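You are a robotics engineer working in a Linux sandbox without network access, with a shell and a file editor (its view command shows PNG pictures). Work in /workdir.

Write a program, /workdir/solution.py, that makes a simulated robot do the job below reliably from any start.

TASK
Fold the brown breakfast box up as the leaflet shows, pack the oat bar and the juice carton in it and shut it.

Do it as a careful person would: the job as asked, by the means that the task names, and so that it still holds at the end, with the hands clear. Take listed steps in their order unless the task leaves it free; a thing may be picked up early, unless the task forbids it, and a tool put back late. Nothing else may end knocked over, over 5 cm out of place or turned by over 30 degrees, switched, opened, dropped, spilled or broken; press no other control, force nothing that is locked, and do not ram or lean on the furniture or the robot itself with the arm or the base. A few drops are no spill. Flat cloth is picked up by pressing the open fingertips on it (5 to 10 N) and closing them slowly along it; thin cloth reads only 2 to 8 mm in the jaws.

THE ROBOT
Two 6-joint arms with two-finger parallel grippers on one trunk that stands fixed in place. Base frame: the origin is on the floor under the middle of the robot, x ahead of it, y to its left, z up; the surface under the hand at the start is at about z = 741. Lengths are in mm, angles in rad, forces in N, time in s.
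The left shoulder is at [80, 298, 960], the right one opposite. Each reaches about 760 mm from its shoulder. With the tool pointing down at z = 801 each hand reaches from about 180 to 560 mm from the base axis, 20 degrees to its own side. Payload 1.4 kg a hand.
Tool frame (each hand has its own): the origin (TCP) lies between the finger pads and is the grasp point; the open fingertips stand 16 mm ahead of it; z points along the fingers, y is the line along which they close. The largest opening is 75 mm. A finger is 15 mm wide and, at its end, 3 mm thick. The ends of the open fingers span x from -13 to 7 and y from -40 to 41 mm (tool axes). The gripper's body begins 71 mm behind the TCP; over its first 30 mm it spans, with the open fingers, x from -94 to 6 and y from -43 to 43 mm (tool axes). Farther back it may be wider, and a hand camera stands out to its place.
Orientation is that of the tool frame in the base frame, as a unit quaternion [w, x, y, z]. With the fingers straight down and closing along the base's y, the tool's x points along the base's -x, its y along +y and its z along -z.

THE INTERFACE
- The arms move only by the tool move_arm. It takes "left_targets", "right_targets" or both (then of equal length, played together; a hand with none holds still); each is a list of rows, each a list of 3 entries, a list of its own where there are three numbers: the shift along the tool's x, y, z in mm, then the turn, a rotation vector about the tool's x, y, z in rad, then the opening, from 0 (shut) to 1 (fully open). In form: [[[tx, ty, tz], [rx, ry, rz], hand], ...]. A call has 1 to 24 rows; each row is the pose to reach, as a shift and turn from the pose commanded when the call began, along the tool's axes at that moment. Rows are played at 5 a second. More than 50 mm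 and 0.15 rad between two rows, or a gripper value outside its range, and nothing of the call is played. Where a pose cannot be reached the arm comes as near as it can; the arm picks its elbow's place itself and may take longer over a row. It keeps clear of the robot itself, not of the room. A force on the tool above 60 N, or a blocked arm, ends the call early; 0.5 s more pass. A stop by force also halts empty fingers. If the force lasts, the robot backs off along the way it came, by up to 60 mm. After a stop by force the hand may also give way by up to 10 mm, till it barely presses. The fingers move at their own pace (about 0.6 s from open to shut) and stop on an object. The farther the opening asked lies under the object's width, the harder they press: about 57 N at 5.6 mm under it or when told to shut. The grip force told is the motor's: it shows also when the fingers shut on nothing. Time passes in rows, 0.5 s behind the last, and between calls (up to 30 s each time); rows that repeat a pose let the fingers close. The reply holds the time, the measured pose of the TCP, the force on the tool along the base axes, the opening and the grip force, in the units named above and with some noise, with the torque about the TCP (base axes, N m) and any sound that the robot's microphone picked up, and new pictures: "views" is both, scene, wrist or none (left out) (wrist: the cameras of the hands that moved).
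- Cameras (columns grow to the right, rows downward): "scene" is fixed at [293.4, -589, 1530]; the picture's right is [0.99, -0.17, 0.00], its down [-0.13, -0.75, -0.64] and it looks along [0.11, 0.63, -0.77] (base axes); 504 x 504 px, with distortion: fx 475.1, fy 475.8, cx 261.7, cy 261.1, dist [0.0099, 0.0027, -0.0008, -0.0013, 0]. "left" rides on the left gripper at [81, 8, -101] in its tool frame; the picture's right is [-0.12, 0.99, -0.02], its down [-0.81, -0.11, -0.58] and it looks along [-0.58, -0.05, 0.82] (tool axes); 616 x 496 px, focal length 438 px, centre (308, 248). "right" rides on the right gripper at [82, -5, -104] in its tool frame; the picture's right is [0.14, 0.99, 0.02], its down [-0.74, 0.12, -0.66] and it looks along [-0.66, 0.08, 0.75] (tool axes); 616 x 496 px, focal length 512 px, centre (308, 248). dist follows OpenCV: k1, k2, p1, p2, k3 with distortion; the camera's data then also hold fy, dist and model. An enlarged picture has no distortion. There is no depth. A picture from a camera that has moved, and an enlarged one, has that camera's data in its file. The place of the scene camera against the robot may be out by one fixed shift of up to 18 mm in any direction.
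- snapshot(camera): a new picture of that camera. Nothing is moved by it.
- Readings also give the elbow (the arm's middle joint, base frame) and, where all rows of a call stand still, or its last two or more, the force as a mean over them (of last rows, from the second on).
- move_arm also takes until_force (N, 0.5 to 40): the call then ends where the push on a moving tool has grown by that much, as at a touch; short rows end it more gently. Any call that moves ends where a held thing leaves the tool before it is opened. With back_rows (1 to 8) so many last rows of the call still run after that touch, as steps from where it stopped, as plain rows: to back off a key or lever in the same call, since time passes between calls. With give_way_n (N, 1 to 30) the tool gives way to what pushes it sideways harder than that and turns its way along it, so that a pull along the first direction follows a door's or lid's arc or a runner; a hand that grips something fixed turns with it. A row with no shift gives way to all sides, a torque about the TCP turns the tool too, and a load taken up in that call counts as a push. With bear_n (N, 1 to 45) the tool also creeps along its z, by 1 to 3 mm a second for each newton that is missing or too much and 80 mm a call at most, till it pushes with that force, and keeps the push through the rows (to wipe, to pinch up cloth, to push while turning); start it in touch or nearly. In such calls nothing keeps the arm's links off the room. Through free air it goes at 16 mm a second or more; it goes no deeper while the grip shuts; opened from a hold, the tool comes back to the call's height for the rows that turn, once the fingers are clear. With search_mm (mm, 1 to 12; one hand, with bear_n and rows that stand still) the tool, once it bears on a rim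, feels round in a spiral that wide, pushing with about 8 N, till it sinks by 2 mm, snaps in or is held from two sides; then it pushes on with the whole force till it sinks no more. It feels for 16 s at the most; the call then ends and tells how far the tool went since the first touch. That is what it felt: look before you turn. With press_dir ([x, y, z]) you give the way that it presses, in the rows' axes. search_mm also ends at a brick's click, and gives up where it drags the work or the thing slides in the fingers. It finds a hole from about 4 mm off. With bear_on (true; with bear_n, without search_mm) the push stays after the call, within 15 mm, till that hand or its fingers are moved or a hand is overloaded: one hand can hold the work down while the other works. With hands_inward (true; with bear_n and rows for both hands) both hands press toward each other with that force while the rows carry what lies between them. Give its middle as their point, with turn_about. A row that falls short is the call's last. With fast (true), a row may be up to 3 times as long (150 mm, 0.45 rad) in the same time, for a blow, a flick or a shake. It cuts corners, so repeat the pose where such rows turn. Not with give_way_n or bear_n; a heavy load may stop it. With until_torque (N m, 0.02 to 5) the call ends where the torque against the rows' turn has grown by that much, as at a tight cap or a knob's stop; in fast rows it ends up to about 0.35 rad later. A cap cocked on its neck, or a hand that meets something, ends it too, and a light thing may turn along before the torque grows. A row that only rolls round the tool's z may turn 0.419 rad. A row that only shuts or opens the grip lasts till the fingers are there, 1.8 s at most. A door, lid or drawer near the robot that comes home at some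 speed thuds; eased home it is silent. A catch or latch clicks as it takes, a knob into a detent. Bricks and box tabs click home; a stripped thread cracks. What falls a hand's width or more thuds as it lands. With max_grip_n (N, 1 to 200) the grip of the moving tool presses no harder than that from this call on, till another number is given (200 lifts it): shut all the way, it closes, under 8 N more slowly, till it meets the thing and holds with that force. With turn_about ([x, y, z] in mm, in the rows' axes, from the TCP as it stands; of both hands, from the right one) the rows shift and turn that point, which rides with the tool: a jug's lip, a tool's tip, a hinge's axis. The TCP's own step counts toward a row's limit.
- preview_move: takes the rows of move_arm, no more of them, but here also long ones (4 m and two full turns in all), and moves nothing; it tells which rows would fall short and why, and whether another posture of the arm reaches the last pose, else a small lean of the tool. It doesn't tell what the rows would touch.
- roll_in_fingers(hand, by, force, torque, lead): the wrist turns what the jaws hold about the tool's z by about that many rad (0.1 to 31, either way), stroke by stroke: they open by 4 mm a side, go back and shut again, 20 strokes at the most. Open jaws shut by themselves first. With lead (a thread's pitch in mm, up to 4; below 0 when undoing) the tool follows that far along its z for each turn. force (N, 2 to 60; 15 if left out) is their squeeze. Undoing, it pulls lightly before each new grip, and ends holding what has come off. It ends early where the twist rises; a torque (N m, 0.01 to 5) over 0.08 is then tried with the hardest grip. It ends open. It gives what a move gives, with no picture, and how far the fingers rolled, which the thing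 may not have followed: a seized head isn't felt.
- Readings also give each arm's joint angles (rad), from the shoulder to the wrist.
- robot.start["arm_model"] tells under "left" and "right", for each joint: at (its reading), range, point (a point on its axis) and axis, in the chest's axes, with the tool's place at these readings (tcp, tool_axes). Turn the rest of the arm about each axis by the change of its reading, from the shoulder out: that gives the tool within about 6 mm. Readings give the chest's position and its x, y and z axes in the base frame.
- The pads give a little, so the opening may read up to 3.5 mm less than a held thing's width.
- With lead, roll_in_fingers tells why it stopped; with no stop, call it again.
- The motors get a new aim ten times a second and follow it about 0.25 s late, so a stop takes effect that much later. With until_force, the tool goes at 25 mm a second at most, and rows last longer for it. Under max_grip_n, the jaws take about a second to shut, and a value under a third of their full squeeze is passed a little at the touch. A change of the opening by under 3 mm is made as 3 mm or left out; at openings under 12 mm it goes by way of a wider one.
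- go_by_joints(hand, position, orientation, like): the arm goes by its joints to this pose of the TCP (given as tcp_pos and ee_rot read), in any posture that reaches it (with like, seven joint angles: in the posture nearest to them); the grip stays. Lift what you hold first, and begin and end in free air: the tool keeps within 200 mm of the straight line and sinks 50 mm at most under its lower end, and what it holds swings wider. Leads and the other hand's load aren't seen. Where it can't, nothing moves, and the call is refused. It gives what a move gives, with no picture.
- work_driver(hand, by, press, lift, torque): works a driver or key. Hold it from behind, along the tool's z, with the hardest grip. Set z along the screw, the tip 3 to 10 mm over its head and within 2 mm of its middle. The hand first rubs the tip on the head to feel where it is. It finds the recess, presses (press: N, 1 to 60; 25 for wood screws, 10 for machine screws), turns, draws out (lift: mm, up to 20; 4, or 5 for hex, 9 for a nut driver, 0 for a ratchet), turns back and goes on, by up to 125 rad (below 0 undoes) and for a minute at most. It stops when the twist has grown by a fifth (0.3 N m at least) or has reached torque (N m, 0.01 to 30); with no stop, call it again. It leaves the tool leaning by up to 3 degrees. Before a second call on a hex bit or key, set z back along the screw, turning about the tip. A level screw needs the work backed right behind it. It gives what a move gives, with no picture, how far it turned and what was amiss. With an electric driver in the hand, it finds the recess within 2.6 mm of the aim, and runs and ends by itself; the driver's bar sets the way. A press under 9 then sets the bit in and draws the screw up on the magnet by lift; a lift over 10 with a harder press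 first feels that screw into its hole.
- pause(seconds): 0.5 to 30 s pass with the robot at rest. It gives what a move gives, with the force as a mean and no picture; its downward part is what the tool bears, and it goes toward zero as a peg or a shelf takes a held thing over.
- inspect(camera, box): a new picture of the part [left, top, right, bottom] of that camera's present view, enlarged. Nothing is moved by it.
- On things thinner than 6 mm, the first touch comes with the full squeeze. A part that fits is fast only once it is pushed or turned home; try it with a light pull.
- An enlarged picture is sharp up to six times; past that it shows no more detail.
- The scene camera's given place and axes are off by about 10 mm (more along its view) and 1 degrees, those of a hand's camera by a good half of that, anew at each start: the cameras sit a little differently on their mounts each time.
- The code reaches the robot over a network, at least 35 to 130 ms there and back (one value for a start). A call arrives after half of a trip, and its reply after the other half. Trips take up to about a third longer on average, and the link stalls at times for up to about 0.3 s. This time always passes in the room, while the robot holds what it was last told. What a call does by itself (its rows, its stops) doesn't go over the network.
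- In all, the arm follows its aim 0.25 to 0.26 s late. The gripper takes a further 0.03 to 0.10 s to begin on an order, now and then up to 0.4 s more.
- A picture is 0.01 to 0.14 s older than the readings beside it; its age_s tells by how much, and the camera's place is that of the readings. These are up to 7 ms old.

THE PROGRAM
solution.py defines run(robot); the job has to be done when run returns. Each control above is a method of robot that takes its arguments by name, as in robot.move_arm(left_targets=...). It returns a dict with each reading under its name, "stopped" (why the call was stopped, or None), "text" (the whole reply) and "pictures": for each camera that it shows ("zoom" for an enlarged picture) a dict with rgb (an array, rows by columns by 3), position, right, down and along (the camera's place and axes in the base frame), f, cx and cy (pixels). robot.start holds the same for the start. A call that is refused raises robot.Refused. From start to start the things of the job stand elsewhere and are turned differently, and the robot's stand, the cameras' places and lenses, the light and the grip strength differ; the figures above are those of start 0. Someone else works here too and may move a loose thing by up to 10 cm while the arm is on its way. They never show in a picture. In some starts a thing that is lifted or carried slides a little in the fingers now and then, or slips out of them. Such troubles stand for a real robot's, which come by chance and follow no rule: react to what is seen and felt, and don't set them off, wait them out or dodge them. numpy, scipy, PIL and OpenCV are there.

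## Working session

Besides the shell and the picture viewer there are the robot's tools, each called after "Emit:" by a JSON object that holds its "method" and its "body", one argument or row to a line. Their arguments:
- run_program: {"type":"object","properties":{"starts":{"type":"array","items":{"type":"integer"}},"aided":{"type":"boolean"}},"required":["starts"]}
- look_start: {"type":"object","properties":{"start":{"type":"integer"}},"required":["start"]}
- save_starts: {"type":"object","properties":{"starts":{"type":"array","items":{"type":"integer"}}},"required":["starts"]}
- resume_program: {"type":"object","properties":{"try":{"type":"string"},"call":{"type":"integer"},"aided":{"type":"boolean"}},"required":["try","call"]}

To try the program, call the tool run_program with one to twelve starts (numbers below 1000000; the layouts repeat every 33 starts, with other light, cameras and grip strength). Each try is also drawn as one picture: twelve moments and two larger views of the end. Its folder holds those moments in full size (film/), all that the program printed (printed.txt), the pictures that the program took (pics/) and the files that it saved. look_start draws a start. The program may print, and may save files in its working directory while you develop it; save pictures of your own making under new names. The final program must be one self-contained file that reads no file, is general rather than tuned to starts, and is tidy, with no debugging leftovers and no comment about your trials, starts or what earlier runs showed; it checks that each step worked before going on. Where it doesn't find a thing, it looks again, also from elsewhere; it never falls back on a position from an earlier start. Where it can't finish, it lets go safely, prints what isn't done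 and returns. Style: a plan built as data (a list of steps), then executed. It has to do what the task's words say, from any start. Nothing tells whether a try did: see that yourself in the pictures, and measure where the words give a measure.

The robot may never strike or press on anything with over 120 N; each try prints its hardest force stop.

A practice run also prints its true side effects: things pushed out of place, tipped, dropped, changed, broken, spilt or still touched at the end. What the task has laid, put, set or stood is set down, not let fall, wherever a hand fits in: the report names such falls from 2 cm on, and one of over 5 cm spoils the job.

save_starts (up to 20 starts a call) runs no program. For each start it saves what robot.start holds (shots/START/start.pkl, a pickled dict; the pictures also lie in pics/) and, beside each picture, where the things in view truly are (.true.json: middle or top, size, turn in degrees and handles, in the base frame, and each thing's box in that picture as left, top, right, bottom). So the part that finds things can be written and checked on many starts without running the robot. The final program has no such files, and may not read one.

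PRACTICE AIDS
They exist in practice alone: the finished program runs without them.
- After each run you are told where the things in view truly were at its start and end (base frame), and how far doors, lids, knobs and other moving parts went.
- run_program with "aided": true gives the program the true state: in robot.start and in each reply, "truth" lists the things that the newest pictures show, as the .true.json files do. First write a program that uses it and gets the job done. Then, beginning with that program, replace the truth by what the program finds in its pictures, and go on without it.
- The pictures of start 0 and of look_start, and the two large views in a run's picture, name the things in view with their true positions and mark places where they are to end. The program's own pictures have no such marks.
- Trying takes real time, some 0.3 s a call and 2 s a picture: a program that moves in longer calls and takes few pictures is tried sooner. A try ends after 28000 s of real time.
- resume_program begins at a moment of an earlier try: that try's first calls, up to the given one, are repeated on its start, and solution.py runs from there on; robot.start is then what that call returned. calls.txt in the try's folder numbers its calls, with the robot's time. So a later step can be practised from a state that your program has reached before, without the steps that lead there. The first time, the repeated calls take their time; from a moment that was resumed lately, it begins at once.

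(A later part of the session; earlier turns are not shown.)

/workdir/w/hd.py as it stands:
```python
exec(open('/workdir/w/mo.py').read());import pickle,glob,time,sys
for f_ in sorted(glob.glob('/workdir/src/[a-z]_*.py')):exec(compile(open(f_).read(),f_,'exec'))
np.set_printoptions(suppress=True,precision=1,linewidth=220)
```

```bash
cd /workdir && cat src/c_arm.py && cat src/e_items.py
```

```text
# ---------------------------------------------------------------------------------- the arms

FULL = 75.
TIP = shift(0.5, 0, 14)
TOOL = shift(-44, 0, -166.3) @ DOWN
LOWEST = np.array([-2.583, -1.536, .035, -1.536, .035, -2.059])
HIGHEST = np.array([3.019, 2.059, 3.054, 1.536, 3.107, 2.059])
STIFFNESS = np.array([80, 80, 80, 10, 10, 10.])               # N m per rad
FRICTION = np.array([6, 7.6, 6.8, 20, 19, 20]) / 1e3          # rad that a moving joint trails
LOAD_FRICTION = np.array([0, 2.15, 2.15, 10, 12, 0]) / 1e3    # the same, per N m of load
FLEX = np.array([1, 1.2, 0, 6, 6, 6]) / 1e3                   # rad per N m that the motor doesn't read
PLAY = np.array([2.8, 2.8, 2.8, 6.5, 6.5, 6.5]) / 1e3         # rad of backlash to either side
MASSES = [(1, (0, 0, 132), 1.5), (2, (122, 0, 50), 1.), (3, (0, 0, -50), .5), (4, (0, 0, -35), .4),
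          (5, (0, 0, -75), .7)]
SLACK = .15
TRUNK = Block(shift(58, 0, 830), np.array([100, 360, 45]))

# Balls that cover an arm: link, x, y, z, radius, and which way the ball moves as the jaws open.
BALLS = np.array(
    [(1, 0, 0, z, 44, 0) for z in (130, 200, 264)]
    + [(2, x, 0, 60, r, 0) for x, r in ((30, 36), (80, 35), (125, 35), (165, 35), (205, 42), (248, 48))]
    + [(3, 44, 0, -36, 37, 0), (3, 71, 0, -76, 38, 0), (4, 5, 0, 0, 37, 0)]
    + [(6, -43, 0, -145, 33, 0), (6, -44, 0, -110, 32, 0)]
    + [(6, x, y, -86, 15, 0) for x in (-82, -45, -8) for y in (-30, 30)]
    + [(6, x, 0, z, r, 0) for x, z, r in ((25, -108, 9), (45, -110, 8), (65, -114, 8), (90, -118, 17))]
    + [(6, x, y * jaw, z, r, jaw) for jaw in (-1, 1) for x, y, z, r in
       ((0, 1, 9, 5), (-3, 2, -5, 6), (-10, 4, -22, 10), (-3, 10, -52, 12), (-40, 8, -50, 12), (-82, 12, -65, 10))],
    float)


class Arm:
    """Kinematics of one arm, its calibration, and what it was last told."""

    def __init__(self, side, reply):
        self.side, self.name = side, NAMES[side]
        self.shoulder = np.array([60, -300 * side, 960.])
        self.joints = [(shift(*self.shoulder), 2, side, 0), (shift(20), 1, 1, 0), (shift(z=264), 1, 1, np.pi / 2),
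                       (shift(245, 0, 60), 1, 1, np.pi / 2), (shift(z=-74), 0, -side, np.pi / 2),
                       (np.eye(4), 2, -side, 0)]
        self.set_errors(np.zeros(23))
        self.friction, self.sag = np.ones(6), np.zeros(6)
        self.read(reply)
        self.command, self.wanted = self.q.copy(), self.q.copy()
        self.motion, self.trim, self.wrench = np.zeros(6), np.zeros(6), np.zeros(6)
        self.goal, self.opening = self.tip(), FULL
        self.in_step = False

    def set_errors(self, errors):
        """Takes the errors of the shoulder's place, the camera's mount, the joints' zeros, flex and play."""
        self.errors = errors
        self.base = shift(*errors[3:6]) @ about(self.shoulder, turn((errors[:3] + (0, -16, 0)) / 1e3))
        self.mount = shift(*errors[9:12]) @ turn(errors[6:9] / 1e3)
        self.zeros = errors[12:18] / 1e3
        self.flex = FLEX + np.r_[0, errors[[18, 19, 20, 20, 20]]] / 1e3
        self.play = PLAY + np.repeat(errors[21:], 3) / 1e3

    def read(self, reply):
        pose = shift(*reply[f"{self.name}_tcp_pos"])
        pose[:3, :3] = Rotation.from_quat(np.roll(reply[f"{self.name}_ee_rot"], -1)).as_matrix()
        q = self.inverse(pose)
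        self.q = np.delete(reply[f"{self.name}_joint angles"], 2) if q is None else q
        self.width, self.squeeze = reply[f"{self.name}_opening"], reply[f"{self.name}_grip_force"]

    def frames(self, q):
        """The poses of the six links and the tool, for one set of joint angles or many."""
        pose, frames = np.eye(4), []
        for (offset, axis, sign, zero), angle in zip(self.joints, np.transpose(q)):
            pose = pose @ offset @ spin(axis, sign * (angle - zero))
            frames.append(pose)
        return np.stack(frames + [pose @ TOOL], -3)

    def tool(self, q):
        return self.frames(q)[-1]

    def inverse(self, tool):
        wrist = tool @ inv(TOOL)
        x, y, z = wrist[:3, 3] - self.shoulder
        bearing = np.arctan2(y, x)
        rest = spin(2, -bearing) @ wrist
        pitch, roll = np.arctan2(rest[0, 2], rest[2, 2]), np.arctan2(rest[1, 0], rest[1, 1])
        out, up = np.hypot(x, y) - 20 + 74 * np.sin(pitch), z + 74 * np.cos(pitch)
        upper, fore = 264, np.hypot(245, 60)
        bend = (out ** 2 + up ** 2 - upper ** 2 - fore ** 2) / (2 * upper * fore)
        if abs(bend) > 1:
            return None
        lift = np.arctan2(out, up) - np.arctan2(fore * np.sqrt(1 - bend ** 2), upper + fore * bend)
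        elbow = np.arccos(bend) + np.arctan2(60, 245)
        return np.array([self.side * bearing, lift, elbow, pitch + np.pi - lift - elbow,
                         np.pi / 2 + self.side * np.arcsin(np.clip(rest[1, 2], -1, 1)), -self.side * roll])

    def statics(self, q):
        """The torques of gravity on the joints, and the Jacobian (m, rad) of the fingertips."""
        frames = self.frames(q)
        axes = np.array([sign * frame[:3, axis] for (_, axis, sign, _), frame in zip(self.joints, frames)])
        origins, gravity = frames[:6, :3, 3], np.zeros(6)
        for link, centre, mass in MASSES:
            lever = apply(frames[link], centre) - origins
            gravity[:link + 1] += (9.81e-3 * mass * (lever[:, 0] * axes[:, 1] - lever[:, 1] * axes[:, 0]))[:link + 1]
        return gravity, np.hstack([np.cross(axes, (frames[6] @ TIP)[:3, 3] - origins) / 1e3, axes]).T

    def true_joints(self, q, motion=0, wrench=np.zeros(6)):
        gravity, jacobian = self.statics(q)
        load = gravity - jacobian.T @ wrench
        return q + self.zeros + self.flex * load + self.play * np.clip(load / .25 - motion, -1, 1)

    def tip(self):
        """Where the middle between the fingertips truly is."""
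        return self.base @ self.tool(self.true_joints(self.q, self.motion, self.wrench)) @ TIP

    def solve(self, tip, slack=0.):
        """The joint readings that put the fingertips at a pose, or None if it is out of reach.

        A wrist joint at its end may leave the hand's turn short by `slack` rad.
        """
        exact = self.inverse(inv(self.base) @ tip @ inv(TIP))
        if exact is None:
            return None
        exact = 2 * exact - self.true_joints(exact)
        q = exact.clip(LOWEST + .07, HIGHEST - .07)
        if (abs(q - exact) > np.repeat((0, slack), 3)).any():
            return None
        for _ in range(2 * int((q != exact).any())):
            lack = ((self.tool(exact) - self.tool(q)) @ TIP)[:3, 3]
            q[:3] += np.linalg.solve(self.statics(q)[1][:3, :3], lack / 1e3)
        return q

    def order(self, q, wrench):
        """The command that brings the soft joints to q while the hand exerts a wrench."""
        self.motion = np.clip(self.motion + (q - self.wanted) / .002, -1, 1)
        self.wanted, self.wrench = q, wrench
        gravity, jacobian = self.statics(q)
        torque = jacobian.T @ wrench
        lead = self.motion * self.friction * (FRICTION + LOAD_FRICTION * abs(gravity - torque))
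        lead += self.true_joints(q) - self.true_joints(q, self.motion, wrench)
        return np.clip(q + lead + (torque - self.sag * gravity) / STIFFNESS + self.trim, LOWEST + .04, HIGHEST - .04)

    def lack(self):
        """What the joints still lack of the posture that is wanted."""
        return self.true_joints(self.wanted) - self.true_joints(self.q, self.motion, self.wrench)

    def halt(self):
        """Drops what was wanted, so that the next move begins where the hand is."""
        self.wanted, self.goal, self.wrench, self.trim = self.q, self.tip(), np.zeros(6), np.zeros(6)

    def off_goal(self):
        return apart(self.tip(), self.goal)[0]

    def insist(self, share=.7):
        """Makes the next commands lead by more, where something holds the hand back."""
        self.trim = np.clip(self.trim + share * self.lack(), -.12, .12)

    def relax(self):
        self.trim = np.zeros(6)

    def learn_lag(self, views):
        """Learns each joint's friction and sag from how far it lagged its command in some views."""
        lags = np.array([view.command - view.q for view in views])
        gravity = np.array([self.statics(view.q)[0] for view in views])
        rubs = np.array([view.motion for view in views]) * (FRICTION + LOAD_FRICTION * abs(gravity))
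        for joint, noise in enumerate(FRICTION / 3):
            causes = np.c_[rubs[:, joint], -gravity[:, joint] / STIFFNESS[joint]] / noise
            rows, values = np.vstack([causes, np.diag([3, 25])]), np.r_[lags[:, joint] / noise, 3, 0]
            self.friction[joint], self.sag[joint] = np.linalg.lstsq(rows, values, rcond=None)[0]

    def balls(self, q, opening):
        local = np.c_[BALLS[:, 1:4], np.ones(len(BALLS))]
        local[:, 1] += BALLS[:, 5] * opening / 2
        frames = self.base @ self.frames(q + self.zeros)
        return np.einsum("...kij,kj->...ki", frames[..., BALLS[:, 0].astype(int), :3, :], local)


class Router:
    """Finds a way through free air for one arm, by its joints."""

    def __init__(self, arm, other, blocks, opening):
        self.arm, self.opening = arm, opening
        self.other = other.balls(other.q, other.opening)
        self.to_block = inv(np.array([block.pose for block in [TRUNK] + blocks]))[:, :3]
        self.half = np.array([block.half for block in [TRUNK] + blocks])

    def gaps(self, q):
        """For each posture, the gap to each block and to the other arm."""
        balls, radii = self.arm.balls(q, self.opening), BALLS[:, 4]
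        local = np.einsum("bij,nkj->nkbi", self.to_block[..., :3], balls[:, 6:]) + self.to_block[..., 3]
        blocks = (norm(np.maximum(abs(local) - self.half, 0), axis=-1) - radii[6:, None]).min(1)
        other = (norm(balls[:, :, None] - self.other, axis=-1) - radii[:, None] - radii).min((1, 2))
        return np.c_[blocks, other - 18]

    def length(self, start, end):
        return norm(self.arm.balls(start, 0) - self.arm.balls(end, 0), axis=-1).max(-1)

    def route(self, start, end):
        """The postures to pass, ending with `end`. Near its ends the way may be as tight as they are."""
        ends = np.array([start, end])
        at_ends = self.gaps(ends) - 2

        def free(first, second, margin):
            q = np.linspace(first, second, int(self.length(first, second) / 14) + 3)
            allowed = [gap + .25 * self.length(q, posture)[:, None] for posture, gap in zip(ends, at_ends)]
            return (self.gaps(q) >= np.minimum(np.minimum(*allowed), margin)).all()

        if free(start, end, 22):
            return [end]
        random = np.random.default_rng(0)
        detours = [(out, -up, fold * up, 0, 0, 0) for out in (.25, 0, -.25, -.5) for up in (.05, .3, .6) for fold in (0, 1)]
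        detours += list(random.normal(size=(30, 6)) * random.uniform(.1, .45, (30, 1)))
        vias = (np.linspace(start, end, 5)[:, None] + detours).reshape(-1, 6)
        vias = vias.clip(LOWEST + (1, .9, .45, .5, .25, .15), HIGHEST - (1, .3, .4, .1, .25, .15))
        vias = vias[self.gaps(vias).min(1) > 22]
        vias = vias[np.argsort(self.length(vias, start) + self.length(vias, end))]
        for margin in (22, 10):
            after, before = [], []
            for via in vias:
                from_start, to_end = free(start, via, margin), free(via, end, margin)
                if from_start and to_end:
                    return [via, end]
                after += [via] * int(from_start)
                before += [via] * int(to_end)
            for first, second in itertools.product(after[:45:3], before[:45:3]):
                if free(first, second, margin):
                    return [first, second, end]
        raise Trouble(f"the {self.arm.name} arm finds no free way")


# A waypoint: the fingertips' pose, the opening, and the force and moment (N m) to exert there.
# A pose or an opening that is left out stays as it is.
At = namedtuple("At", "pose opening force moment", defaults=(None, None, (0, 0, 0), (0, 0, 0)))


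class Rig:
    """Moves the arms along true poses, making up for their soft joints."""

    def __init__(self, robot):
        self.robot = robot
        self.arms = {side: Arm(side, robot.start) for side in NAMES}
        self.clicks = 0

    def call(self, control, **arguments):
        try:
            reply = getattr(self.robot, control)(**arguments)
        except self.robot.Refused as refusal:
            raise Trouble(f"{control} was refused: {refusal}") from refusal
        if "left_tcp_pos" in reply:
            for arm in self.arms.values():
                arm.read(reply)
        self.clicks += sum(line.count("click") for line in reply["text"].splitlines() if line.startswith("heard"))
        return reply

    def play(self, rows, laden=False, **options):
        """Sends {arm: [(joint command, opening), ...]} to the robot. `laden` tells that a thing is carried.

        The robot also stops where card merely slides off a finger. The rows then go on from there.
        """
        stops = 0
        while any(rows.values()):
            targets = {}
            for arm, steps in rows.items():
                start = inv(arm.tool(arm.command))
                moves = [(start @ arm.tool(q), opening) for q, opening in steps[:24]]
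                targets[f"{arm.name}_targets"] = [[move[:3, 3].tolist(), rotvec(move).tolist(), opening / FULL]
                                                  for move, opening in moves]
            reply = self.call("move_arm", **targets, **options)
            reason = reply["stopped"]
            if not reason:
                for arm, steps in rows.items():
                    arm.command = steps[:24][-1][0]
                short = [arm for arm in rows if self.fell_short(arm, reply["text"])]
                if short:
                    self.lose_step(short)
                    self.give_up(rows, "a pose was out of reach")
                rows = {arm: steps[24:] for arm, steps in rows.items()}
                continue
            slid, stops = re.search(r"row (\d+).*held thing", reason), stops + 1
            first, count = int(slid[1]) - 1 if slid else 0, max(map(len, rows.values()))
            rows = {arm: rows.get(arm, [(arm.command, arm.opening)] * count)[first:] for arm in self.arms.values()}
            self.lose_step(rows)
            lost = any(f"{arm.name} hand" in reason and steps[0][1] == 0 and not 1.3 < arm.width < 11
                       for arm, steps in rows.items())
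            if not slid or lost or laden or stops > 8:
                self.give_up(rows, reason.split(";")[0])
            lead_in = {arm: [] for arm in rows}
            self.extend(lead_in, {arm: steps[0][0] for arm, steps in rows.items()})
            rows = {arm: [(q, steps[0][1]) for q, _ in lead_in[arm]] + steps for arm, steps in rows.items()}

    @staticmethod
    def fell_short(arm, text):
        """Whether a reply tells that an arm stayed off a pose by enough to matter."""
        for line in text.splitlines():
            if f"{arm.name} hand out of reach" in line:
                lacks = re.findall(r"short by ([\d.]+) mm and ([\d.]+) rad", line)
                return not lacks or (np.array(lacks, float) > (.3, .06)).any()
        return False

    @staticmethod
    def lose_step(arms):
        """Notes that arms no longer follow their last command, but hold where they are."""
        for arm in arms:
            arm.command, arm.in_step = arm.q, False

    @staticmethod
    def give_up(arms, reason):
        for arm in arms:
            arm.halt()
        raise Trouble(reason)

    @staticmethod
    def extend(rows, commands):
        """Adds one command for each arm to the rows, in as many rows as the robot needs for it."""
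        last = {arm: rows[arm][-1][0] if rows[arm] else arm.command for arm in rows}
        steps = np.array([apart(arm.tool(last[arm]), arm.tool(commands[arm])) for arm in rows])
        count = int((steps / (46, 8)).max()) + 1
        for arm in rows:
            rows[arm] += [(q, arm.opening) for q in np.linspace(last[arm], commands[arm], count + 1)[1:]]

    def move(self, paths, frame, speed=150, dwell=0, **options):
        """Takes arms together along straight lines through their waypoints, given in a frame."""
        rows = {arm: [] for arm in paths}
        for index in range(max(map(len, paths.values()))):
            legs, seconds = {}, 0
            for arm, path in paths.items():
                point = path[min(index, len(path) - 1)]
                point = point if isinstance(point, At) else At(point)
                goal = arm.goal if point.pose is None else frame @ point.pose
                wrench = np.r_[frame[:3, :3] @ point.force, frame[:3, :3] @ point.moment]
                arm.opening = arm.opening if point.opening is None else float(point.opening)
                legs[arm] = arm.goal, goal, arm.wrench, wrench
                distance, angle = apart(arm.goal, goal)
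                seconds = max(seconds, distance / speed, angle / 35, norm((wrench - arm.wrench)[:3]) / 20)
            for share in np.linspace(0, 1, max(1, int(np.ceil(5 * seconds - .01))) + 1)[1:]:
                commands = {}
                for arm, (start, goal, before, after) in legs.items():
                    arm.goal = blend(start, goal, share)
                    q = arm.solve(arm.goal, SLACK)
                    if q is None:
                        raise Trouble(f"the {arm.name} arm cannot reach {arm.goal[:3, 3].round()}")
                    commands[arm] = arm.order(q, before + share * (after - before))
                self.extend(rows, commands)
        self.play({arm: steps + steps[-1:] * dwell for arm, steps in rows.items()}, **options)

    def resume_step(self, arm):
        """Gives an arm in free air an absolute command, so that the relative ones add up again."""
        tool = arm.tool(arm.command)
        self.call("go_by_joints", hand=arm.name, position=tool[:3, 3].tolist(),
                  orientation=np.roll(Rotation.from_matrix(tool[:3, :3]).as_quat(), 1).tolist(),
                  like=np.insert(arm.command, 2, 0).tolist())
        arm.in_step = True

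    def travel(self, arm, tip, blocks, opening=None):
        """Takes an arm through free air to a pose, round the blocks and the other arm."""
        end = arm.solve(tip, SLACK)
        if end is None:
            raise Trouble(f"the {arm.name} arm cannot reach {tip[:3, 3].round()}")
        opening = arm.opening if opening is None else float(opening)
        router = Router(arm, self.arms[-arm.side], blocks, max(opening, arm.opening))
        route = router.route(arm.wanted, end)
        if not arm.in_step:
            self.resume_step(arm)
        rows, arm.opening, arm.goal, arm.trim = {arm: []}, opening, tip, np.zeros(6)
        for via in route:
            start = arm.wanted
            count = int(max(router.length(start, via) / 26, norm(via - start) / .1)) + 3
            for share in (1 - cos(np.linspace(0, 180, count)[1:])) / 2:
                self.extend(rows, {arm: arm.order(start + share * (via - start), np.zeros(6))})
        self.play({arm: rows[arm] + rows[arm][-1:]})

    def settle(self, arm):
        """Works off what a hand still lacks of its goal."""
        for _ in range(2):
            error = arm.lack()
            if arm.off_goal() < .8:
                return
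            off = abs(error) > np.array([1, 1, 1, 2, 2, 6]) * 1.2e-3
            onward = np.sign(error) * arm.motion > .9
            arm.motion = np.where(off, np.sign(error), arm.motion)
            fresh = np.where(onward, arm.command + error, arm.order(arm.wanted, arm.wrench))
            rows = {arm: []}
            self.extend(rows, {arm: np.where(off, fresh, arm.command)})
            self.play({arm: rows[arm] + rows[arm][-1:]})


FLOOR_TONES = (-1.35, -1.48, -1.8)  # log colour of the box's inside against the grey table


class Item:
    """A thing to pack. Its pose is on the table under its middle, with x along its length."""

    CORNERS = np.array(list(itertools.product((-.5, .5), (-.5, .5), (0, 1))))
    WAYS = np.c_[cos(np.arange(0, 360, 10)), sin(np.arange(0, 360, 10))]

    def __init__(self, name, size, weight, colour):
        self.name, self.weight, self.colour = name, weight, colour
        self.usual = self.size = np.array(size, float)
        self.pose = None

    def block(self):
        return Block(self.pose @ shift(z=self.size[2] / 2), self.size / 2)

    def mask(self, view):
        """The pixels of this thing's colour, and those of the cream labels that adjoin them."""
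        red, green, blue = cv2.split(np.log(view.raw / view.camera.white))
        shown = ~view.hidden & (view.raw.max(-1) > 25)
        coloured = self.colour(red, green, blue) & shown
        cream = (cv2.blur(green - blue, (5, 5)) > .05) & (red - blue < .25) & (green > -.25) & shown
        cream = cv2.morphologyEx(cream.astype("uint8"), cv2.MORPH_OPEN, np.ones((5, 5)))
        _, patches = cv2.connectedComponents(cv2.dilate(cream, np.ones((7, 7))))
        return cream & np.isin(patches, patches[coloured]) | coloured

    def spot(self, view, level):
        """The likeliest patch of this thing's colour on the table: its merit, place and outline."""
        mask, balanced = self.mask(view), view.raw / view.camera.white
        grey = (np.ptp(np.log(balanced), axis=-1) < .17) & (balanced[..., 1] > .4)
        count, labels = cv2.connectedComponents(cv2.dilate(mask, np.ones((45, 45))))
        found = []
        for label in np.flatnonzero(np.bincount(labels[mask > 0], minlength=count) > 150):
            hull = cv2.convexHull(np.argwhere((labels == label) & (mask > 0))[:, ::-1].astype("int32"))[:, 0]
            ground = view.on_level(hull, level + self.size[2] / 2)
            place, sides, _ = cv2.minAreaRect(ground[:, :2].astype("f"))
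            ring = cv2.polylines(np.zeros_like(mask), [hull], True, 1, 30)
            ring = (cv2.fillConvexPoly(ring, hull, 0) > 0) & ~view.hidden
            fill = max(sides) / self.usual[0]
            if 130 < place[0] < 740 and abs(place[1]) < 660 and .3 < fill < 1.9 and grey[ring].mean() > .3:
                found.append((grey[ring].mean() * min(fill, 1), np.array([*place, level]), hull))
        return max(found, key=lambda entry: entry[0], default=None)

    def measure(self, views, level):
        """Fits a brick to the outlines in two views, which may disagree a little. Gives how well it fits, in mm."""
        spots = [(view, *spot[1:]) for view in views if (spot := self.spot(view, level))]
        if not spots:
            return np.inf
        sights = []
        for view, place, hull in spots:
            edge = cv2.dilate(np.pad(view.hidden[1:-1, 1:-1], 1, constant_values=1).astype("uint8"), np.ones((13, 13)))
            outermost = hull[(hull @ self.WAYS.T).argmax(0)]
            sights.append((view, (outermost * self.WAYS).sum(1), edge[outermost[:, 1], outermost[:, 0]] > 0,
                           view.project(place)[1] / view.focal))

        def brick(values, shape):
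            return shift(*values[:2], level) @ rz(values[2]), shape * (1 + values[[3, 3, 4]] / 100)

        def misfit(values, shape):
            pose, size = brick(values, shape)
            rows = [values[3:5] / 2 + (values[3:5] / 8) ** 5, values[5:]]
            for sign, (view, extent, cut, scale) in zip((1, -1), sights):
                corners = apply(shift(*sign * values[5:]) @ pose, self.CORNERS * size)
                over = ((view.project(corners)[0] @ self.WAYS.T).max(0) - extent) * scale - .8
                rows.append(np.where(over < 0, over, ~cut * over / (1 + abs(over)) ** .7))
            return np.concatenate(rows)

        fits = [(least_squares(misfit, [*spots[0][1][:2], angle, 0, 0, 0, 0], args=(shape,), max_nfev=30), shape, odds)
                for shape, odds in ((self.usual, 1), (self.usual[[0, 2, 1]], 1.3)) for angle in (0, 45, 90, 135)]
        best, shape, _ = min(fits, key=lambda entry: entry[0].cost * entry[2])
        self.pose, self.size = brick(best.x, shape)
        whole = sum(np.mean(~cut) for _, _, cut, _ in sights)
        return np.sqrt(np.mean(best.fun ** 2)) if whole > .85 else 9.

    def seen_at(self, pose, view, slack):
        """Whether a view shows this thing's colour at a pose, and next to none just beside it."""
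        def count(margin):
            corners = view.project(apply(pose, self.CORNERS * (self.size + (2 * margin, 2 * margin, 2))))[0]
            hull = cv2.convexHull(corners.clip(-5000, 5000).astype("int32"))
            area = cv2.fillConvexPoly(np.zeros_like(mask), hull, 1) & ~view.hidden
            return (mask & area).sum(), area.sum()

        mask = self.mask(view)
        (within, area), (near, _), (around, _) = count(0), count(slack), count(slack + 20)
        return within > .08 * area + 50 and near > .96 * around

    def seen_in(self, box, view):
        """The points within the box's walls, 2 mm apart, where a view shows this thing's colour.

        The light in there is dim and brown, so colours are judged against the floor's.
        """
        grid = np.dstack([*np.mgrid[-98:99:2, -62:63:2], np.full((99, 63), THICK + self.size[2])])
        pixels, depth = view.project(apply(box.pose, grid))
        walls = ray_lengths(box.panels(), view.pose[:3, 3], view.rays(pixels.reshape(-1, 2))).min(1)
        shown = (walls.reshape(depth.shape) > depth) & (sample(view.hidden.astype("f"), pixels) == 0)
        if not shown.any():
            return grid[shown]
        tones = [np.log(sample(channel, pixels)) for channel in cv2.split(view.raw)]
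        shown &= self.colour(*(tone - np.median(tone[shown]) + usual for tone, usual in zip(tones, FLOOR_TONES)))
        return grid[cv2.morphologyEx(shown.astype("uint8"), cv2.MORPH_OPEN, np.ones((3, 3))) > 0]


def breakfast():
    return {"oat bar": Item("oat bar", (111, 38, 18), .4, lambda r, g, b: (g - r > .17) & (g - b > .08)),
            "juice carton": Item("juice carton", (82.5, 48, 31), 1.3,
                                 lambda r, g, b: (r - b > .7) & (r - g > .3) & (r > -1))}
```

```bash
cd /workdir && cat w/dev.py && RUN=174_start133 w/lg '== .*: 19 ' '== .*: 22 ' | cut -c1-260 | head -120
```

```text
# development harness: state persistence, truth comparison, montage
exec(open('/workdir/w/hd.py').read());import os,traceback
short=lambda n:''.join(w[0] for w in n.split()) if n not in('flap','lid') else n
class Dev:n=0;truth={};ims=[];fits=[];W=None;log=None;verbose=0;job=None;fresh=set()
def say(*a,loud=0):
    if Dev.log is None:Dev.log=open('log.txt','w')
    print(*a,file=Dev.log,flush=True)
    if loud or Dev.verbose:print(*a)
_call=Rig.call
def call(s,control,**kw):
    r=_call(s,control,**kw);Dev.n+=1
    t=[l for l in r['text'].split('\n') if l and not l.startswith(('left_','right_','chest','time_s','taken')) and 'joints allow' not in l and 'cy of its own' not in l]
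    if t or r['stopped']:say('   !!',Dev.n,str(t)[:150].replace('; the commanded pose is now the measured one',''))
    if r.get('truth'):
        if control!='snapshot' or Dev.moved:Dev.truth={}
        Dev.truth.update({t['name'].replace('brown breakfast box','').strip().replace('tuck flap','flap').replace('lid wing','wing'):t for t in r['truth']})
    Dev.moved=control!='snapshot'
    return r
Rig.call=call;Dev.moved=1
def true_box():
    T=Dev.truth
    if '' not in T:return None
    t=T[''];Q=[(complex(*p),complex(*T[n]['pivot'][:2])) for n,p in(('front wall',(0,-66.5)),('back wall',(0,66.5)),('left outer wall',(-108.3,0)),('right outer wall',(108.3,0))) if n in T]+[(0,complex(*t['centre'][:2]))]
    a,c=np.array(Q).T;z=((c-c.mean())*np.conj(a-a.mean())).sum()+3300*np.exp(1j*np.radians(t['yaw']));z/=abs(z);o=c.mean()-z*a.mean()
    return shift(o.real,o.imag,t['centre'][2]-1.5)@rz(np.degrees(np.angle(z)))
def addim(im,label=''):
    im=im[::-1,::-1].copy();cv2.putText(im,f'{Dev.n} {label}',(4,34),0,1.2,(255,255,0),3);Dev.ims.append(im);cv2.imwrite(f'o{Dev.n:03}_{len(Dev.ims):03}.jpg',im[...,::-1])
def flush():
    cv2.imwrite('/workdir/w/m.png',np.zeros((8,8),'uint8'))
    if Dev.ims:
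        n=len(Dev.ims)
        for f in('m.png','/workdir/w/m.png'):montage(Dev.ims,2 if n<5 else 3 if n<10 else 4 if n<21 else 5 if n<31 else 6,1100 if n<21 else 1300,f)
def report(box,was=None):
    o='';B=true_box()
    if was is not None:D=inv(was.pose)@box.pose;o+=f'moved {D[:3,3]} {heading(D):.1f} '
    if B is not None and Dev.W is not None:D=inv(Dev.W@B)@box.pose;o+=f"ERR {D[:3,3]} {heading(D):.1f}"+(f" t{Dev.truth['']['tilt']}" if Dev.truth['']['tilt'] else '')
    for n in CREASES:
        t=Dev.truth.get(n,{}).get('now');e=box.angles[n]
        if (t is not None and abs(t-e)>3.5) or (was is not None and abs(e-Dev.last.get(n,0))>4):o+=f" {short(n)}={e:.0f}"+('' if t is None else f'({t:.0f})');Dev.last[n]=e
    return o
Dev.last={}
_adopt=Job.adopt
def adopt(s,fit,*a,**k):
    say(f'   # {Dev.n} {fit.support():.2f}/{fit.agrees.sum()}',report(fit.box,s.box))
    for v in fit.views:addim(overlay(v,fit.box))
    if Dev.keep:
        V=[copy.deepcopy(v) for v in fit.views]
        for v in V:v.raw=(v.raw-.5).clip(0,255).astype('uint8')
        dump((Dev.n,V,s.box,fit.box,Dev.truth,Dev.W,Dev.args),f'fit{Dev.n:03}.pkl')
    return _adopt(s,fit,*a,**k)
_refit=Job.refit
def refit(s,views,creases=None,loose=ON_TABLE):Dev.args=(creases,loose);return _refit(s,views,creases,loose)
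Job.refit=refit;Dev.args=None
Job.adopt=adopt;Dev.keep=1
def peek(job,side,box=True):
    v=job.view(side);say(f'   o {Dev.n}',report(job.box));addim(overlay(v,job.box if box else None))
def angs(job,side,names=None):
    job.rig.call('snapshot',camera=NAMES[side]);n=NAMES[side][0]
    say('    ',*[f"{short(k)}={t['now']}" for k,t in sorted(Dev.truth.items()) if 'now' in t and short(k) in (names or ('bw','fw',n+'ow',n+'wt',n+'iw'))],*([] if true_box() is None else ['box at',(D:=inv(job.box.pose)@Dev.W@true_box())[:3,3],round(heading(D),1)]))
def scene(job,p=(0,0,60),half=100):
    c=job.rig.call('snapshot',camera='scene')['pictures']['scene'];d=apply(job.box.pose,p)-c['position'];z=d@c['along']
    u,v=np.clip(np.array([d@c['right'],d@c['down']])/z*c['f']+(c['cx'],c['cy']),half,504-half)
    im=job.rig.call('inspect',camera='scene',box=[int(u-half),int(v-half),int(u+half),int(v+half)])['pictures']['zoom']['rgb'];addim(cv2.resize(im[49:-49],(616,496))[::-1,::-1]);say(f'   s {Dev.n}',report(job.box))
_measure=Item.measure
def measure(s,views,level,*a,**k):
    e=_measure(s,views,level,*a,**k);t=Dev.truth.get(s.name);o=''
    if t and Dev.W is not None and s.pose is not None:o=f"ERR {(s.block().pose[:3,3]-apply(Dev.W,t['centre']))} {wrap(heading(s.pose)-heading(Dev.W)-t['yaw']-90*(s.name[0]=='j'),180):.0f} true size {t['size']}"
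    say(f'   i {Dev.n} {s.name} {e:.1f}',*([] if s.pose is None else [s.pose[:2,3],round(heading(s.pose)),s.size]),o)
    for v in views[-1:]:
        im=overlay(v,None)
        if s.pose is not None:cv2.polylines(im,[cv2.convexHull(v.project(apply(s.pose,s.CORNERS*s.size))[0].astype('int32'))],1,(255,0,255),2)
        if Dev.items:addim(im)
    return e
Item.measure=measure;Dev.items=1
_tog=Job.together
def together(s,paths,frame=None,**kw):
    _tog(s,paths,frame,**kw);F=inv(s.box.pose if frame is None else frame);o=[]
    for k in paths:
        a=s.arms[k];g,J=a.statics(a.q);fr=a.friction*(FRICTION+LOAD_FRICTION*abs(g));f=np.linalg.lstsq((J[:3]/STIFFNESS/fr).T,(a.command-a.q+a.sag*g/STIFFNESS)/fr-a.motion,rcond=None)[0]
        o.append(f"{a.name[0]} {(F@a.goal)[:3,3].round().astype(int)} e{(F@a.tip()-F@a.goal)[:3,3]} f{F[:3,:3]@f} w{a.width}"+(f' g{a.squeeze}' if a.width>25 and a.squeeze>1 else '')+(f" rot{np.degrees(rotvec(F@a.tip()@inv(F@a.goal)))}\n     q{a.q} lack{(a.lack()*1e3).round()} lead{((a.command-a.q)*1e3).round()} m{a.motion}\n" if Dev.joints else ''))
    if Dev.moves:say(Dev.n,' | '.join(o))
Job.together=together;Dev.moves=1;Dev.joints=0
class Pk(pickle.Pickler):
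    def persistent_id(s,o):
        if isinstance(o,type) and globals().get(o.__name__) is o and o.__name__ in('Job','Rig','Arm','Camera','View','Box','Item','Block','At'):return o.__name__
        if o is Dev.robot:return 'robot'
        if callable(o) and getattr(o,'__name__','')=='<lambda>':return 'lambda'
class Un(pickle.Unpickler):
    def persistent_load(s,k):return Dev.robot if k=='robot' else None if k=='lambda' else globals()[k]
Dev.robot=object()
def dump(o,f):Pk(open(f,'wb')).dump(o)
def undump(f):return Un(open(f,'rb')).load()
def mark(job,name):
    dump((job,Dev.W,Dev.n,Dev.last),f'state_{Dev.n}.pkl');say(f'== {Dev.n}: {name}')
def restore(run,n):
    job,Dev.W,Dev.n,Dev.last=undump(glob.glob(f'/workdir/runs/{run}*/state_{n}.pkl')[0])
    class R:start=pickle.load(open('/workdir/shots/6/start.pkl','rb'))
    new=Job(R)
    for a,b in [(job,new),(job.rig,new.rig)]+[(job.arms[s],new.arms[s]) for s in NAMES]+[(job.items[k],new.items[k]) for k in job.items]:a.__dict__={**b.__dict__,**a.__dict__}
    for k,i in breakfast().items():
        for a in('colour','weight'):setattr(job.items[k],a,getattr(i,a))
    return job
def logged(f):
    def g(job,*a):
        try:return f(job,*a)
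        except Trouble as e:say('RETRY',Dev.n,e,[f'{f.name}:{f.lineno}' for f in traceback.extract_tb(e.__traceback__) if '/src/' in f.filename][:3]);dump((job,Dev.W,Dev.n,Dev.last),f'state_{Dev.n}.pkl');raise
    return g
def develop(robot,first=0,last=99,resume=None,after=None,**opt):
    Dev.robot=robot
    for k,v in opt.items():setattr(Dev,k,v)
    job=restore(*resume) if resume else Job(robot);Dev.job=job;t=time.time()
    if 'before' in opt:opt['before'](job)
    try:
        for i,step in list(enumerate(PLAN))[first:last]:
            mark(job,f'{i} {step.title}');carry_out(job,step._replace(action=logged(step.action)))
            if i==0:
                T=[k for k in robot.start.get('truth',[]) if k['name'].startswith('brown')];Dev.truth={t['name'][20:]:t for t in T};B=true_box()
                if B is None:job.face(1,job.box.pose[:3,3]);job.view(1);B=true_box();job.rest(1)
                if B is not None:Dev.W=job.box.pose@inv(B)
                say('box',job.box.pose[:3,3],round(heading(job.box.pose)),'far',round(job.far))
                for a in job.arms.values():say(a.errors,a.friction,a.sag*100)
        mark(job,'end')
        if after:after(job);mark(job,'end2')
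        say(f'done {time.time()-t:.0f}s',loud=1)
    except Trouble as e:say('TROUBLE',Dev.n,e,[f'{f.name}:{f.lineno}' for f in traceback.extract_tb(e.__traceback__) if '/src/' in f.filename][:3],loud=1)
    except Exception:say(traceback.format_exc()[-900:],loud=1)
    dump((job,Dev.W,Dev.n,Dev.last),'state_last.pkl');flush()

def stepwise(lo,hi,see):
    "split the moves of calls lo..hi (counted unsplit) into single waypoints, calling see(job) after each"
    def f(job):
        go=Job.go;c=[0]
        def split(s,side,*path,**kw):
            c[0]+=1
            if not lo<=c[0]<=hi:return go(s,side,*path,**kw)
            for p in path:go(s,side,p,**kw);see(s)
        Job.go=split
    return f
_seen_in=Item.seen_in
def seen_in(s,box,view):
    P=_seen_in(s,box,view);say(f'   in {Dev.n} {s.name[0]} {len(P)}',*([P.min(0)[:2],P.max(0)[:2]] if len(P) else []))
    if Dev.inside:addim(overlay(view,None))
    return P
Item.seen_in=seen_in;Dev.inside=0
def show(job,tag='',names=('bw','fw','low','liw','row','riw','rfe','lfe')):
    for s in NAMES:job.rig.call('snapshot',camera=NAMES[s])
    job.rig.call('snapshot',camera='scene')
    T=Dev.truth
    say(tag,'tilt',T.get('',{}).get('tilt'),*[f"{short(k)}={t.get('now')}/z{t['centre'][2]-job.level+Dev.W[2,3]:.0f}" for k,t in sorted(T.items()) if short(k) in names])
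def after_each(see,lo=1,hi=99):
    def f(job):
        tog=Job.together;c=[0]
        def g(s,*a,**k):
            tog(s,*a,**k);c[0]+=1
            if lo<=c[0]<=hi:see(s)
        Job.together=g
    return f
_approach=Job.approach
def approach(s,side,pose,opening):
    v=Job.view;got=[]
    def view(j,k):got.append(v(j,k));return got[-1]
    Job.view=view
    try:_approach(s,side,pose,opening)
    finally:
        Job.view=v
        if got:
            V=copy.deepcopy(got[0]);V.raw=(V.raw-.5).clip(0,255).astype('uint8');who=traceback.extract_stack()[-2].name
            dump((who,side,V,s.box,s.level),f'near{Dev.n:03}.pkl');say('   near',Dev.n,who,side,round((c:=Cover(got,s.level)).score(b:=c.search(s.box))-c.score(s.box)),round(apart(b.pose,s.box.pose)[0]))
Job.approach=approach
def tab(job,side):
    n=NAMES[side];job.rig.call('snapshot',camera=n);T=Dev.truth
    if not all(k in T for k in side_parts(side)[:3]):job.rig.call('snapshot',camera='scene');job.rig.call('snapshot',camera=NAMES[-side])
    A=[T.get(k,{}).get('now') for k in side_parts(side)[:3]]
    say('      tab',A,'' if None in A else apply(swung('right inner wall',*A),(253.3,35,1.5))[::2].round(1),'ears',[T.get(k,{}).get('now') for k in side_parts(side)[3:]],'fw/bw',[T.get(k,{}).get('now') for k in('front wall','back wall')],'g',job.arms[side].squeeze)
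174_start133
== 478: 19 pack the juice carton
480 l [-105 -5 35] e[-3.7 -1.5 -2.3] f[0.5 0.5 -0.7] w29.5
481 l [-105 -5 35] e[0.2 -0.4 -1.9] f[-0.3 -0.1 0.3] w8.6
482 r [104 -11 33] e[0.7 1.3 1.1] f[-0. 0.6 -1.1] w29.7
483 r [439 -211 850] e[1.7 0.1 -0.3] f[-1.9 -0.6 2.1] w29.7
487 l [-105 -5 35] e[-1.4 -0.5 -1.6] f[0.3 -0.4 0.7] w21.8
490 l [-105 -5 35] e[-0.6 0. -0.6] f[0. -0. -0.3] w8.8
491 l [-105 -5 35] e[-0.8 0.3 -0.2] f[0. 0.4 -3. ] w8.8
 # 495 0.86/552 moved [-0.3 -0.3 0.2] 0.2 ERR [1.5 -0.4 0.2] -0.1
 i 499 juice carton 0.7 [579.7 -334.6] -4 [76.5 44.5 30. ] ERR [0.6 -0. -0.5] -1 true size [45.0, 76.0, 31.0]
502 r [-1 0 17] e[-2.9 1.1 -2.1] f[-0.2 -0.1 1.2] w68.0
505 r [332 295 16] e[2.6 0.4 0.4] f[-0.3 -0.1 0.1] w49.0
506 r [332 295 16] e[2.6 0.4 0.4] f[-0.3 -0.1 0.1] w55.1
507 r [332 295 16] e[2.6 0.4 0.4] f[-0.3 -0.1 0.1] w50.9
508 r [332 295 16] e[2.6 0.4 0.4] f[-0.3 -0.1 0.1] w48.1
509 r [332 295 16] e[2.6 0.4 0.4] f[-0.3 -0.1 0.1] w54.0
510 r [332 295 16] e[2.6 0.4 0.4] f[-0.3 -0.1 0.1] w50.0
511 r [332 295 16] e[2.6 0.4 0.4] f[-0.3 -0.1 0.1] w47.0
512 r [332 295 16] e[2.6 0.4 0.4] f[-0.3 -0.1 0.1] w52.9
513 r [332 295 16] e[2.6 0.4 0.4] f[-0.3 -0.1 0.1] w49.0
514 r [332 295 16] e[2.6 0.4 0.4] f[-0.3 -0.1 0.1] w46.1
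515 r [332 295 16] e[2.6 0.4 0.4] f[-0.3 -0.1 0.1] w52.0
516 r [332 295 16] e[2.6 0.4 0.4] f[-0.3 -0.1 0.1] w48.1
517 r [332 295 16] e[2.6 0.4 0.4] f[-0.3 -0.1 0.1] w45.0
518 r [332 295 16] e[2.6 0.4 0.4] f[-0.3 -0.1 0.1] w50.9
519 r [332 295 16] e[2.6 0.4 0.4] f[-0.3 -0.1 0.1] w47.0
520 r [332 295 16] e[2.6 0.4 0.4] f[-0.3 -0.1 0.1] w44.3 g1.3
521 r [332 295 16] e[2.6 0.4 0.4] f[-0.3 -0.1 0.1] w50.2
522 r [332 295 16] e[2.6 0.4 0.4] f[-0.3 -0.1 0.1] w46.3
523 r [332 295 16] e[2.6 0.4 0.4] f[-0.3 -0.1 0.1] w43.7 g2.3
524 r [332 295 16] e[2.6 0.4 0.4] f[-0.3 -0.1 0.1] w49.9
525 r [332 295 16] e[2.6 0.4 0.4] f[-0.3 -0.1 0.1] w45.7
526 r [332 295 16] e[2.6 0.4 0.5] f[-0.4 -0.1 0.1] w43.6 g4.1
528 r [251 -15 47] e[0.2 -1.1 -1.1] f[0.3 0.1 2.5] w43.6 g3.8
530 r [37 -16 39] e[3.9 -2.9 -1.4] f[-0.4 0.4 1.9] w43.6 g4.0
533 r [37 -16 22] e[3.5 -1.8 -2.8] f[-0.3 0.2 -0. ] w43.6 g4.0
534 r [37 -16 22] e[1.4 -1. -3. ] f[0.3 0.1 0.8] w52.6
535 r [414 40 853] e[1.6 0.8 1.3] f[-0.1 0.2 -1.4] w52.6
 # 540 0.83/388 moved [-0.9 -0. 0.1] -0.1 ERR [1.5 0.3 0.4] 0.2
 in 540 j 164 [2. -40.] [40. 4.]
 in 540 o 323 [-68. 28.] [20. 62.]
 in 540 j 150 [2. -40.] [36. 4.]
 in 540 o 287 [-80. 26.] [14. 60.]
 in 540 j 0
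 in 540 o 289 [-82. 26.] [-22. 62.]
== 540: 20 fold the tuck flap
542 l [-105 -5 35] e[-1.1 1.8 -0.5] f[0.2 -0.5 0.3] w21.8
545 l [-105 -5 35] e[0.3 -0.5 -0.4] f[-0.1 0.6 -0.9] w8.6
546 l [-105 -5 35] e[0.2 -0.4 -0.3] f[-0.1 0.6 -2.9] w8.6
 # 550 0.92/566 moved [1.7 1. 0. ] 0.0 ERR [1.7 -0.4 0. ] 0.1
 # 552 0.80/250 moved [-1.6 0.2 -0.6] -0.0 ERR [0.5 -0.1 -0.6] 0.2
554 r [30 69 240] e[1.5 -1.2 -2.5] f[-1.7 0.5 -0.9] w49.7
555 r [30 69 240] e[-0.8 0.9 0.9] f[-1.5 0.4 -1.2] w2.0
556 r [30 29 199] e[-2.4 -2.9 -1. ] f[0.1 0.6 1.6] w2.2
558 r [30 41 229] e[-1. -0.5 1.5] f[0. 0.1 -0.2] w2.0
559 r [30 41 229] e[-0.8 -0.7 1.7] f[0.1 0.1 -0. ] w25.0
560 r [425 30 1006] e[-0.4 0.9 -0.6] f[-0.1 -0.3 -0.3] w25.0
 # 562 0.80/253 moved [0.1 -1.8 -0.2] -0.3 ERR [0.8 -1.1 -0.8] -0.1 flap=46
== 562: 21 set the box down
564 l [-105 -5 35] e[-1.3 0.6 1.3] f[0.3 0.1 -0.1] w21.8
567 l [-105 -5 35] e[1.1 1. 0.6] f[-0.1 -0. -0.2] w8.6
568 l [-105 -5 35] e[1. 1.2 0.7] f[-0.1 -0.3 -1.8] w8.6
 # 572 0.92/578 moved [1.7 0. 0.1] 0.0 ERR [0.4 -0.5 0.1] 0.0
573 l [-107 -5 35] e[1.7 0.6 -0.3] f[-0.4 -0.5 0.9] w29.7
574 l [348 105 850] e[1.6 -2.6 3. ] f[0.7 -0. -1.2] w29.7
== 574: 22 fold the wings into the box
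```

```bash
cd /workdir && w/ov 174_133:535-582 && ls runs/174_start133 | grep -E 'state_5|fit5' | tr '\n' ' '
```

```text
fit540.pkl fit550.pkl fit552.pkl fit562.pkl fit572.pkl fit578.pkl state_540.pkl state_562.pkl state_574.pkl 
```

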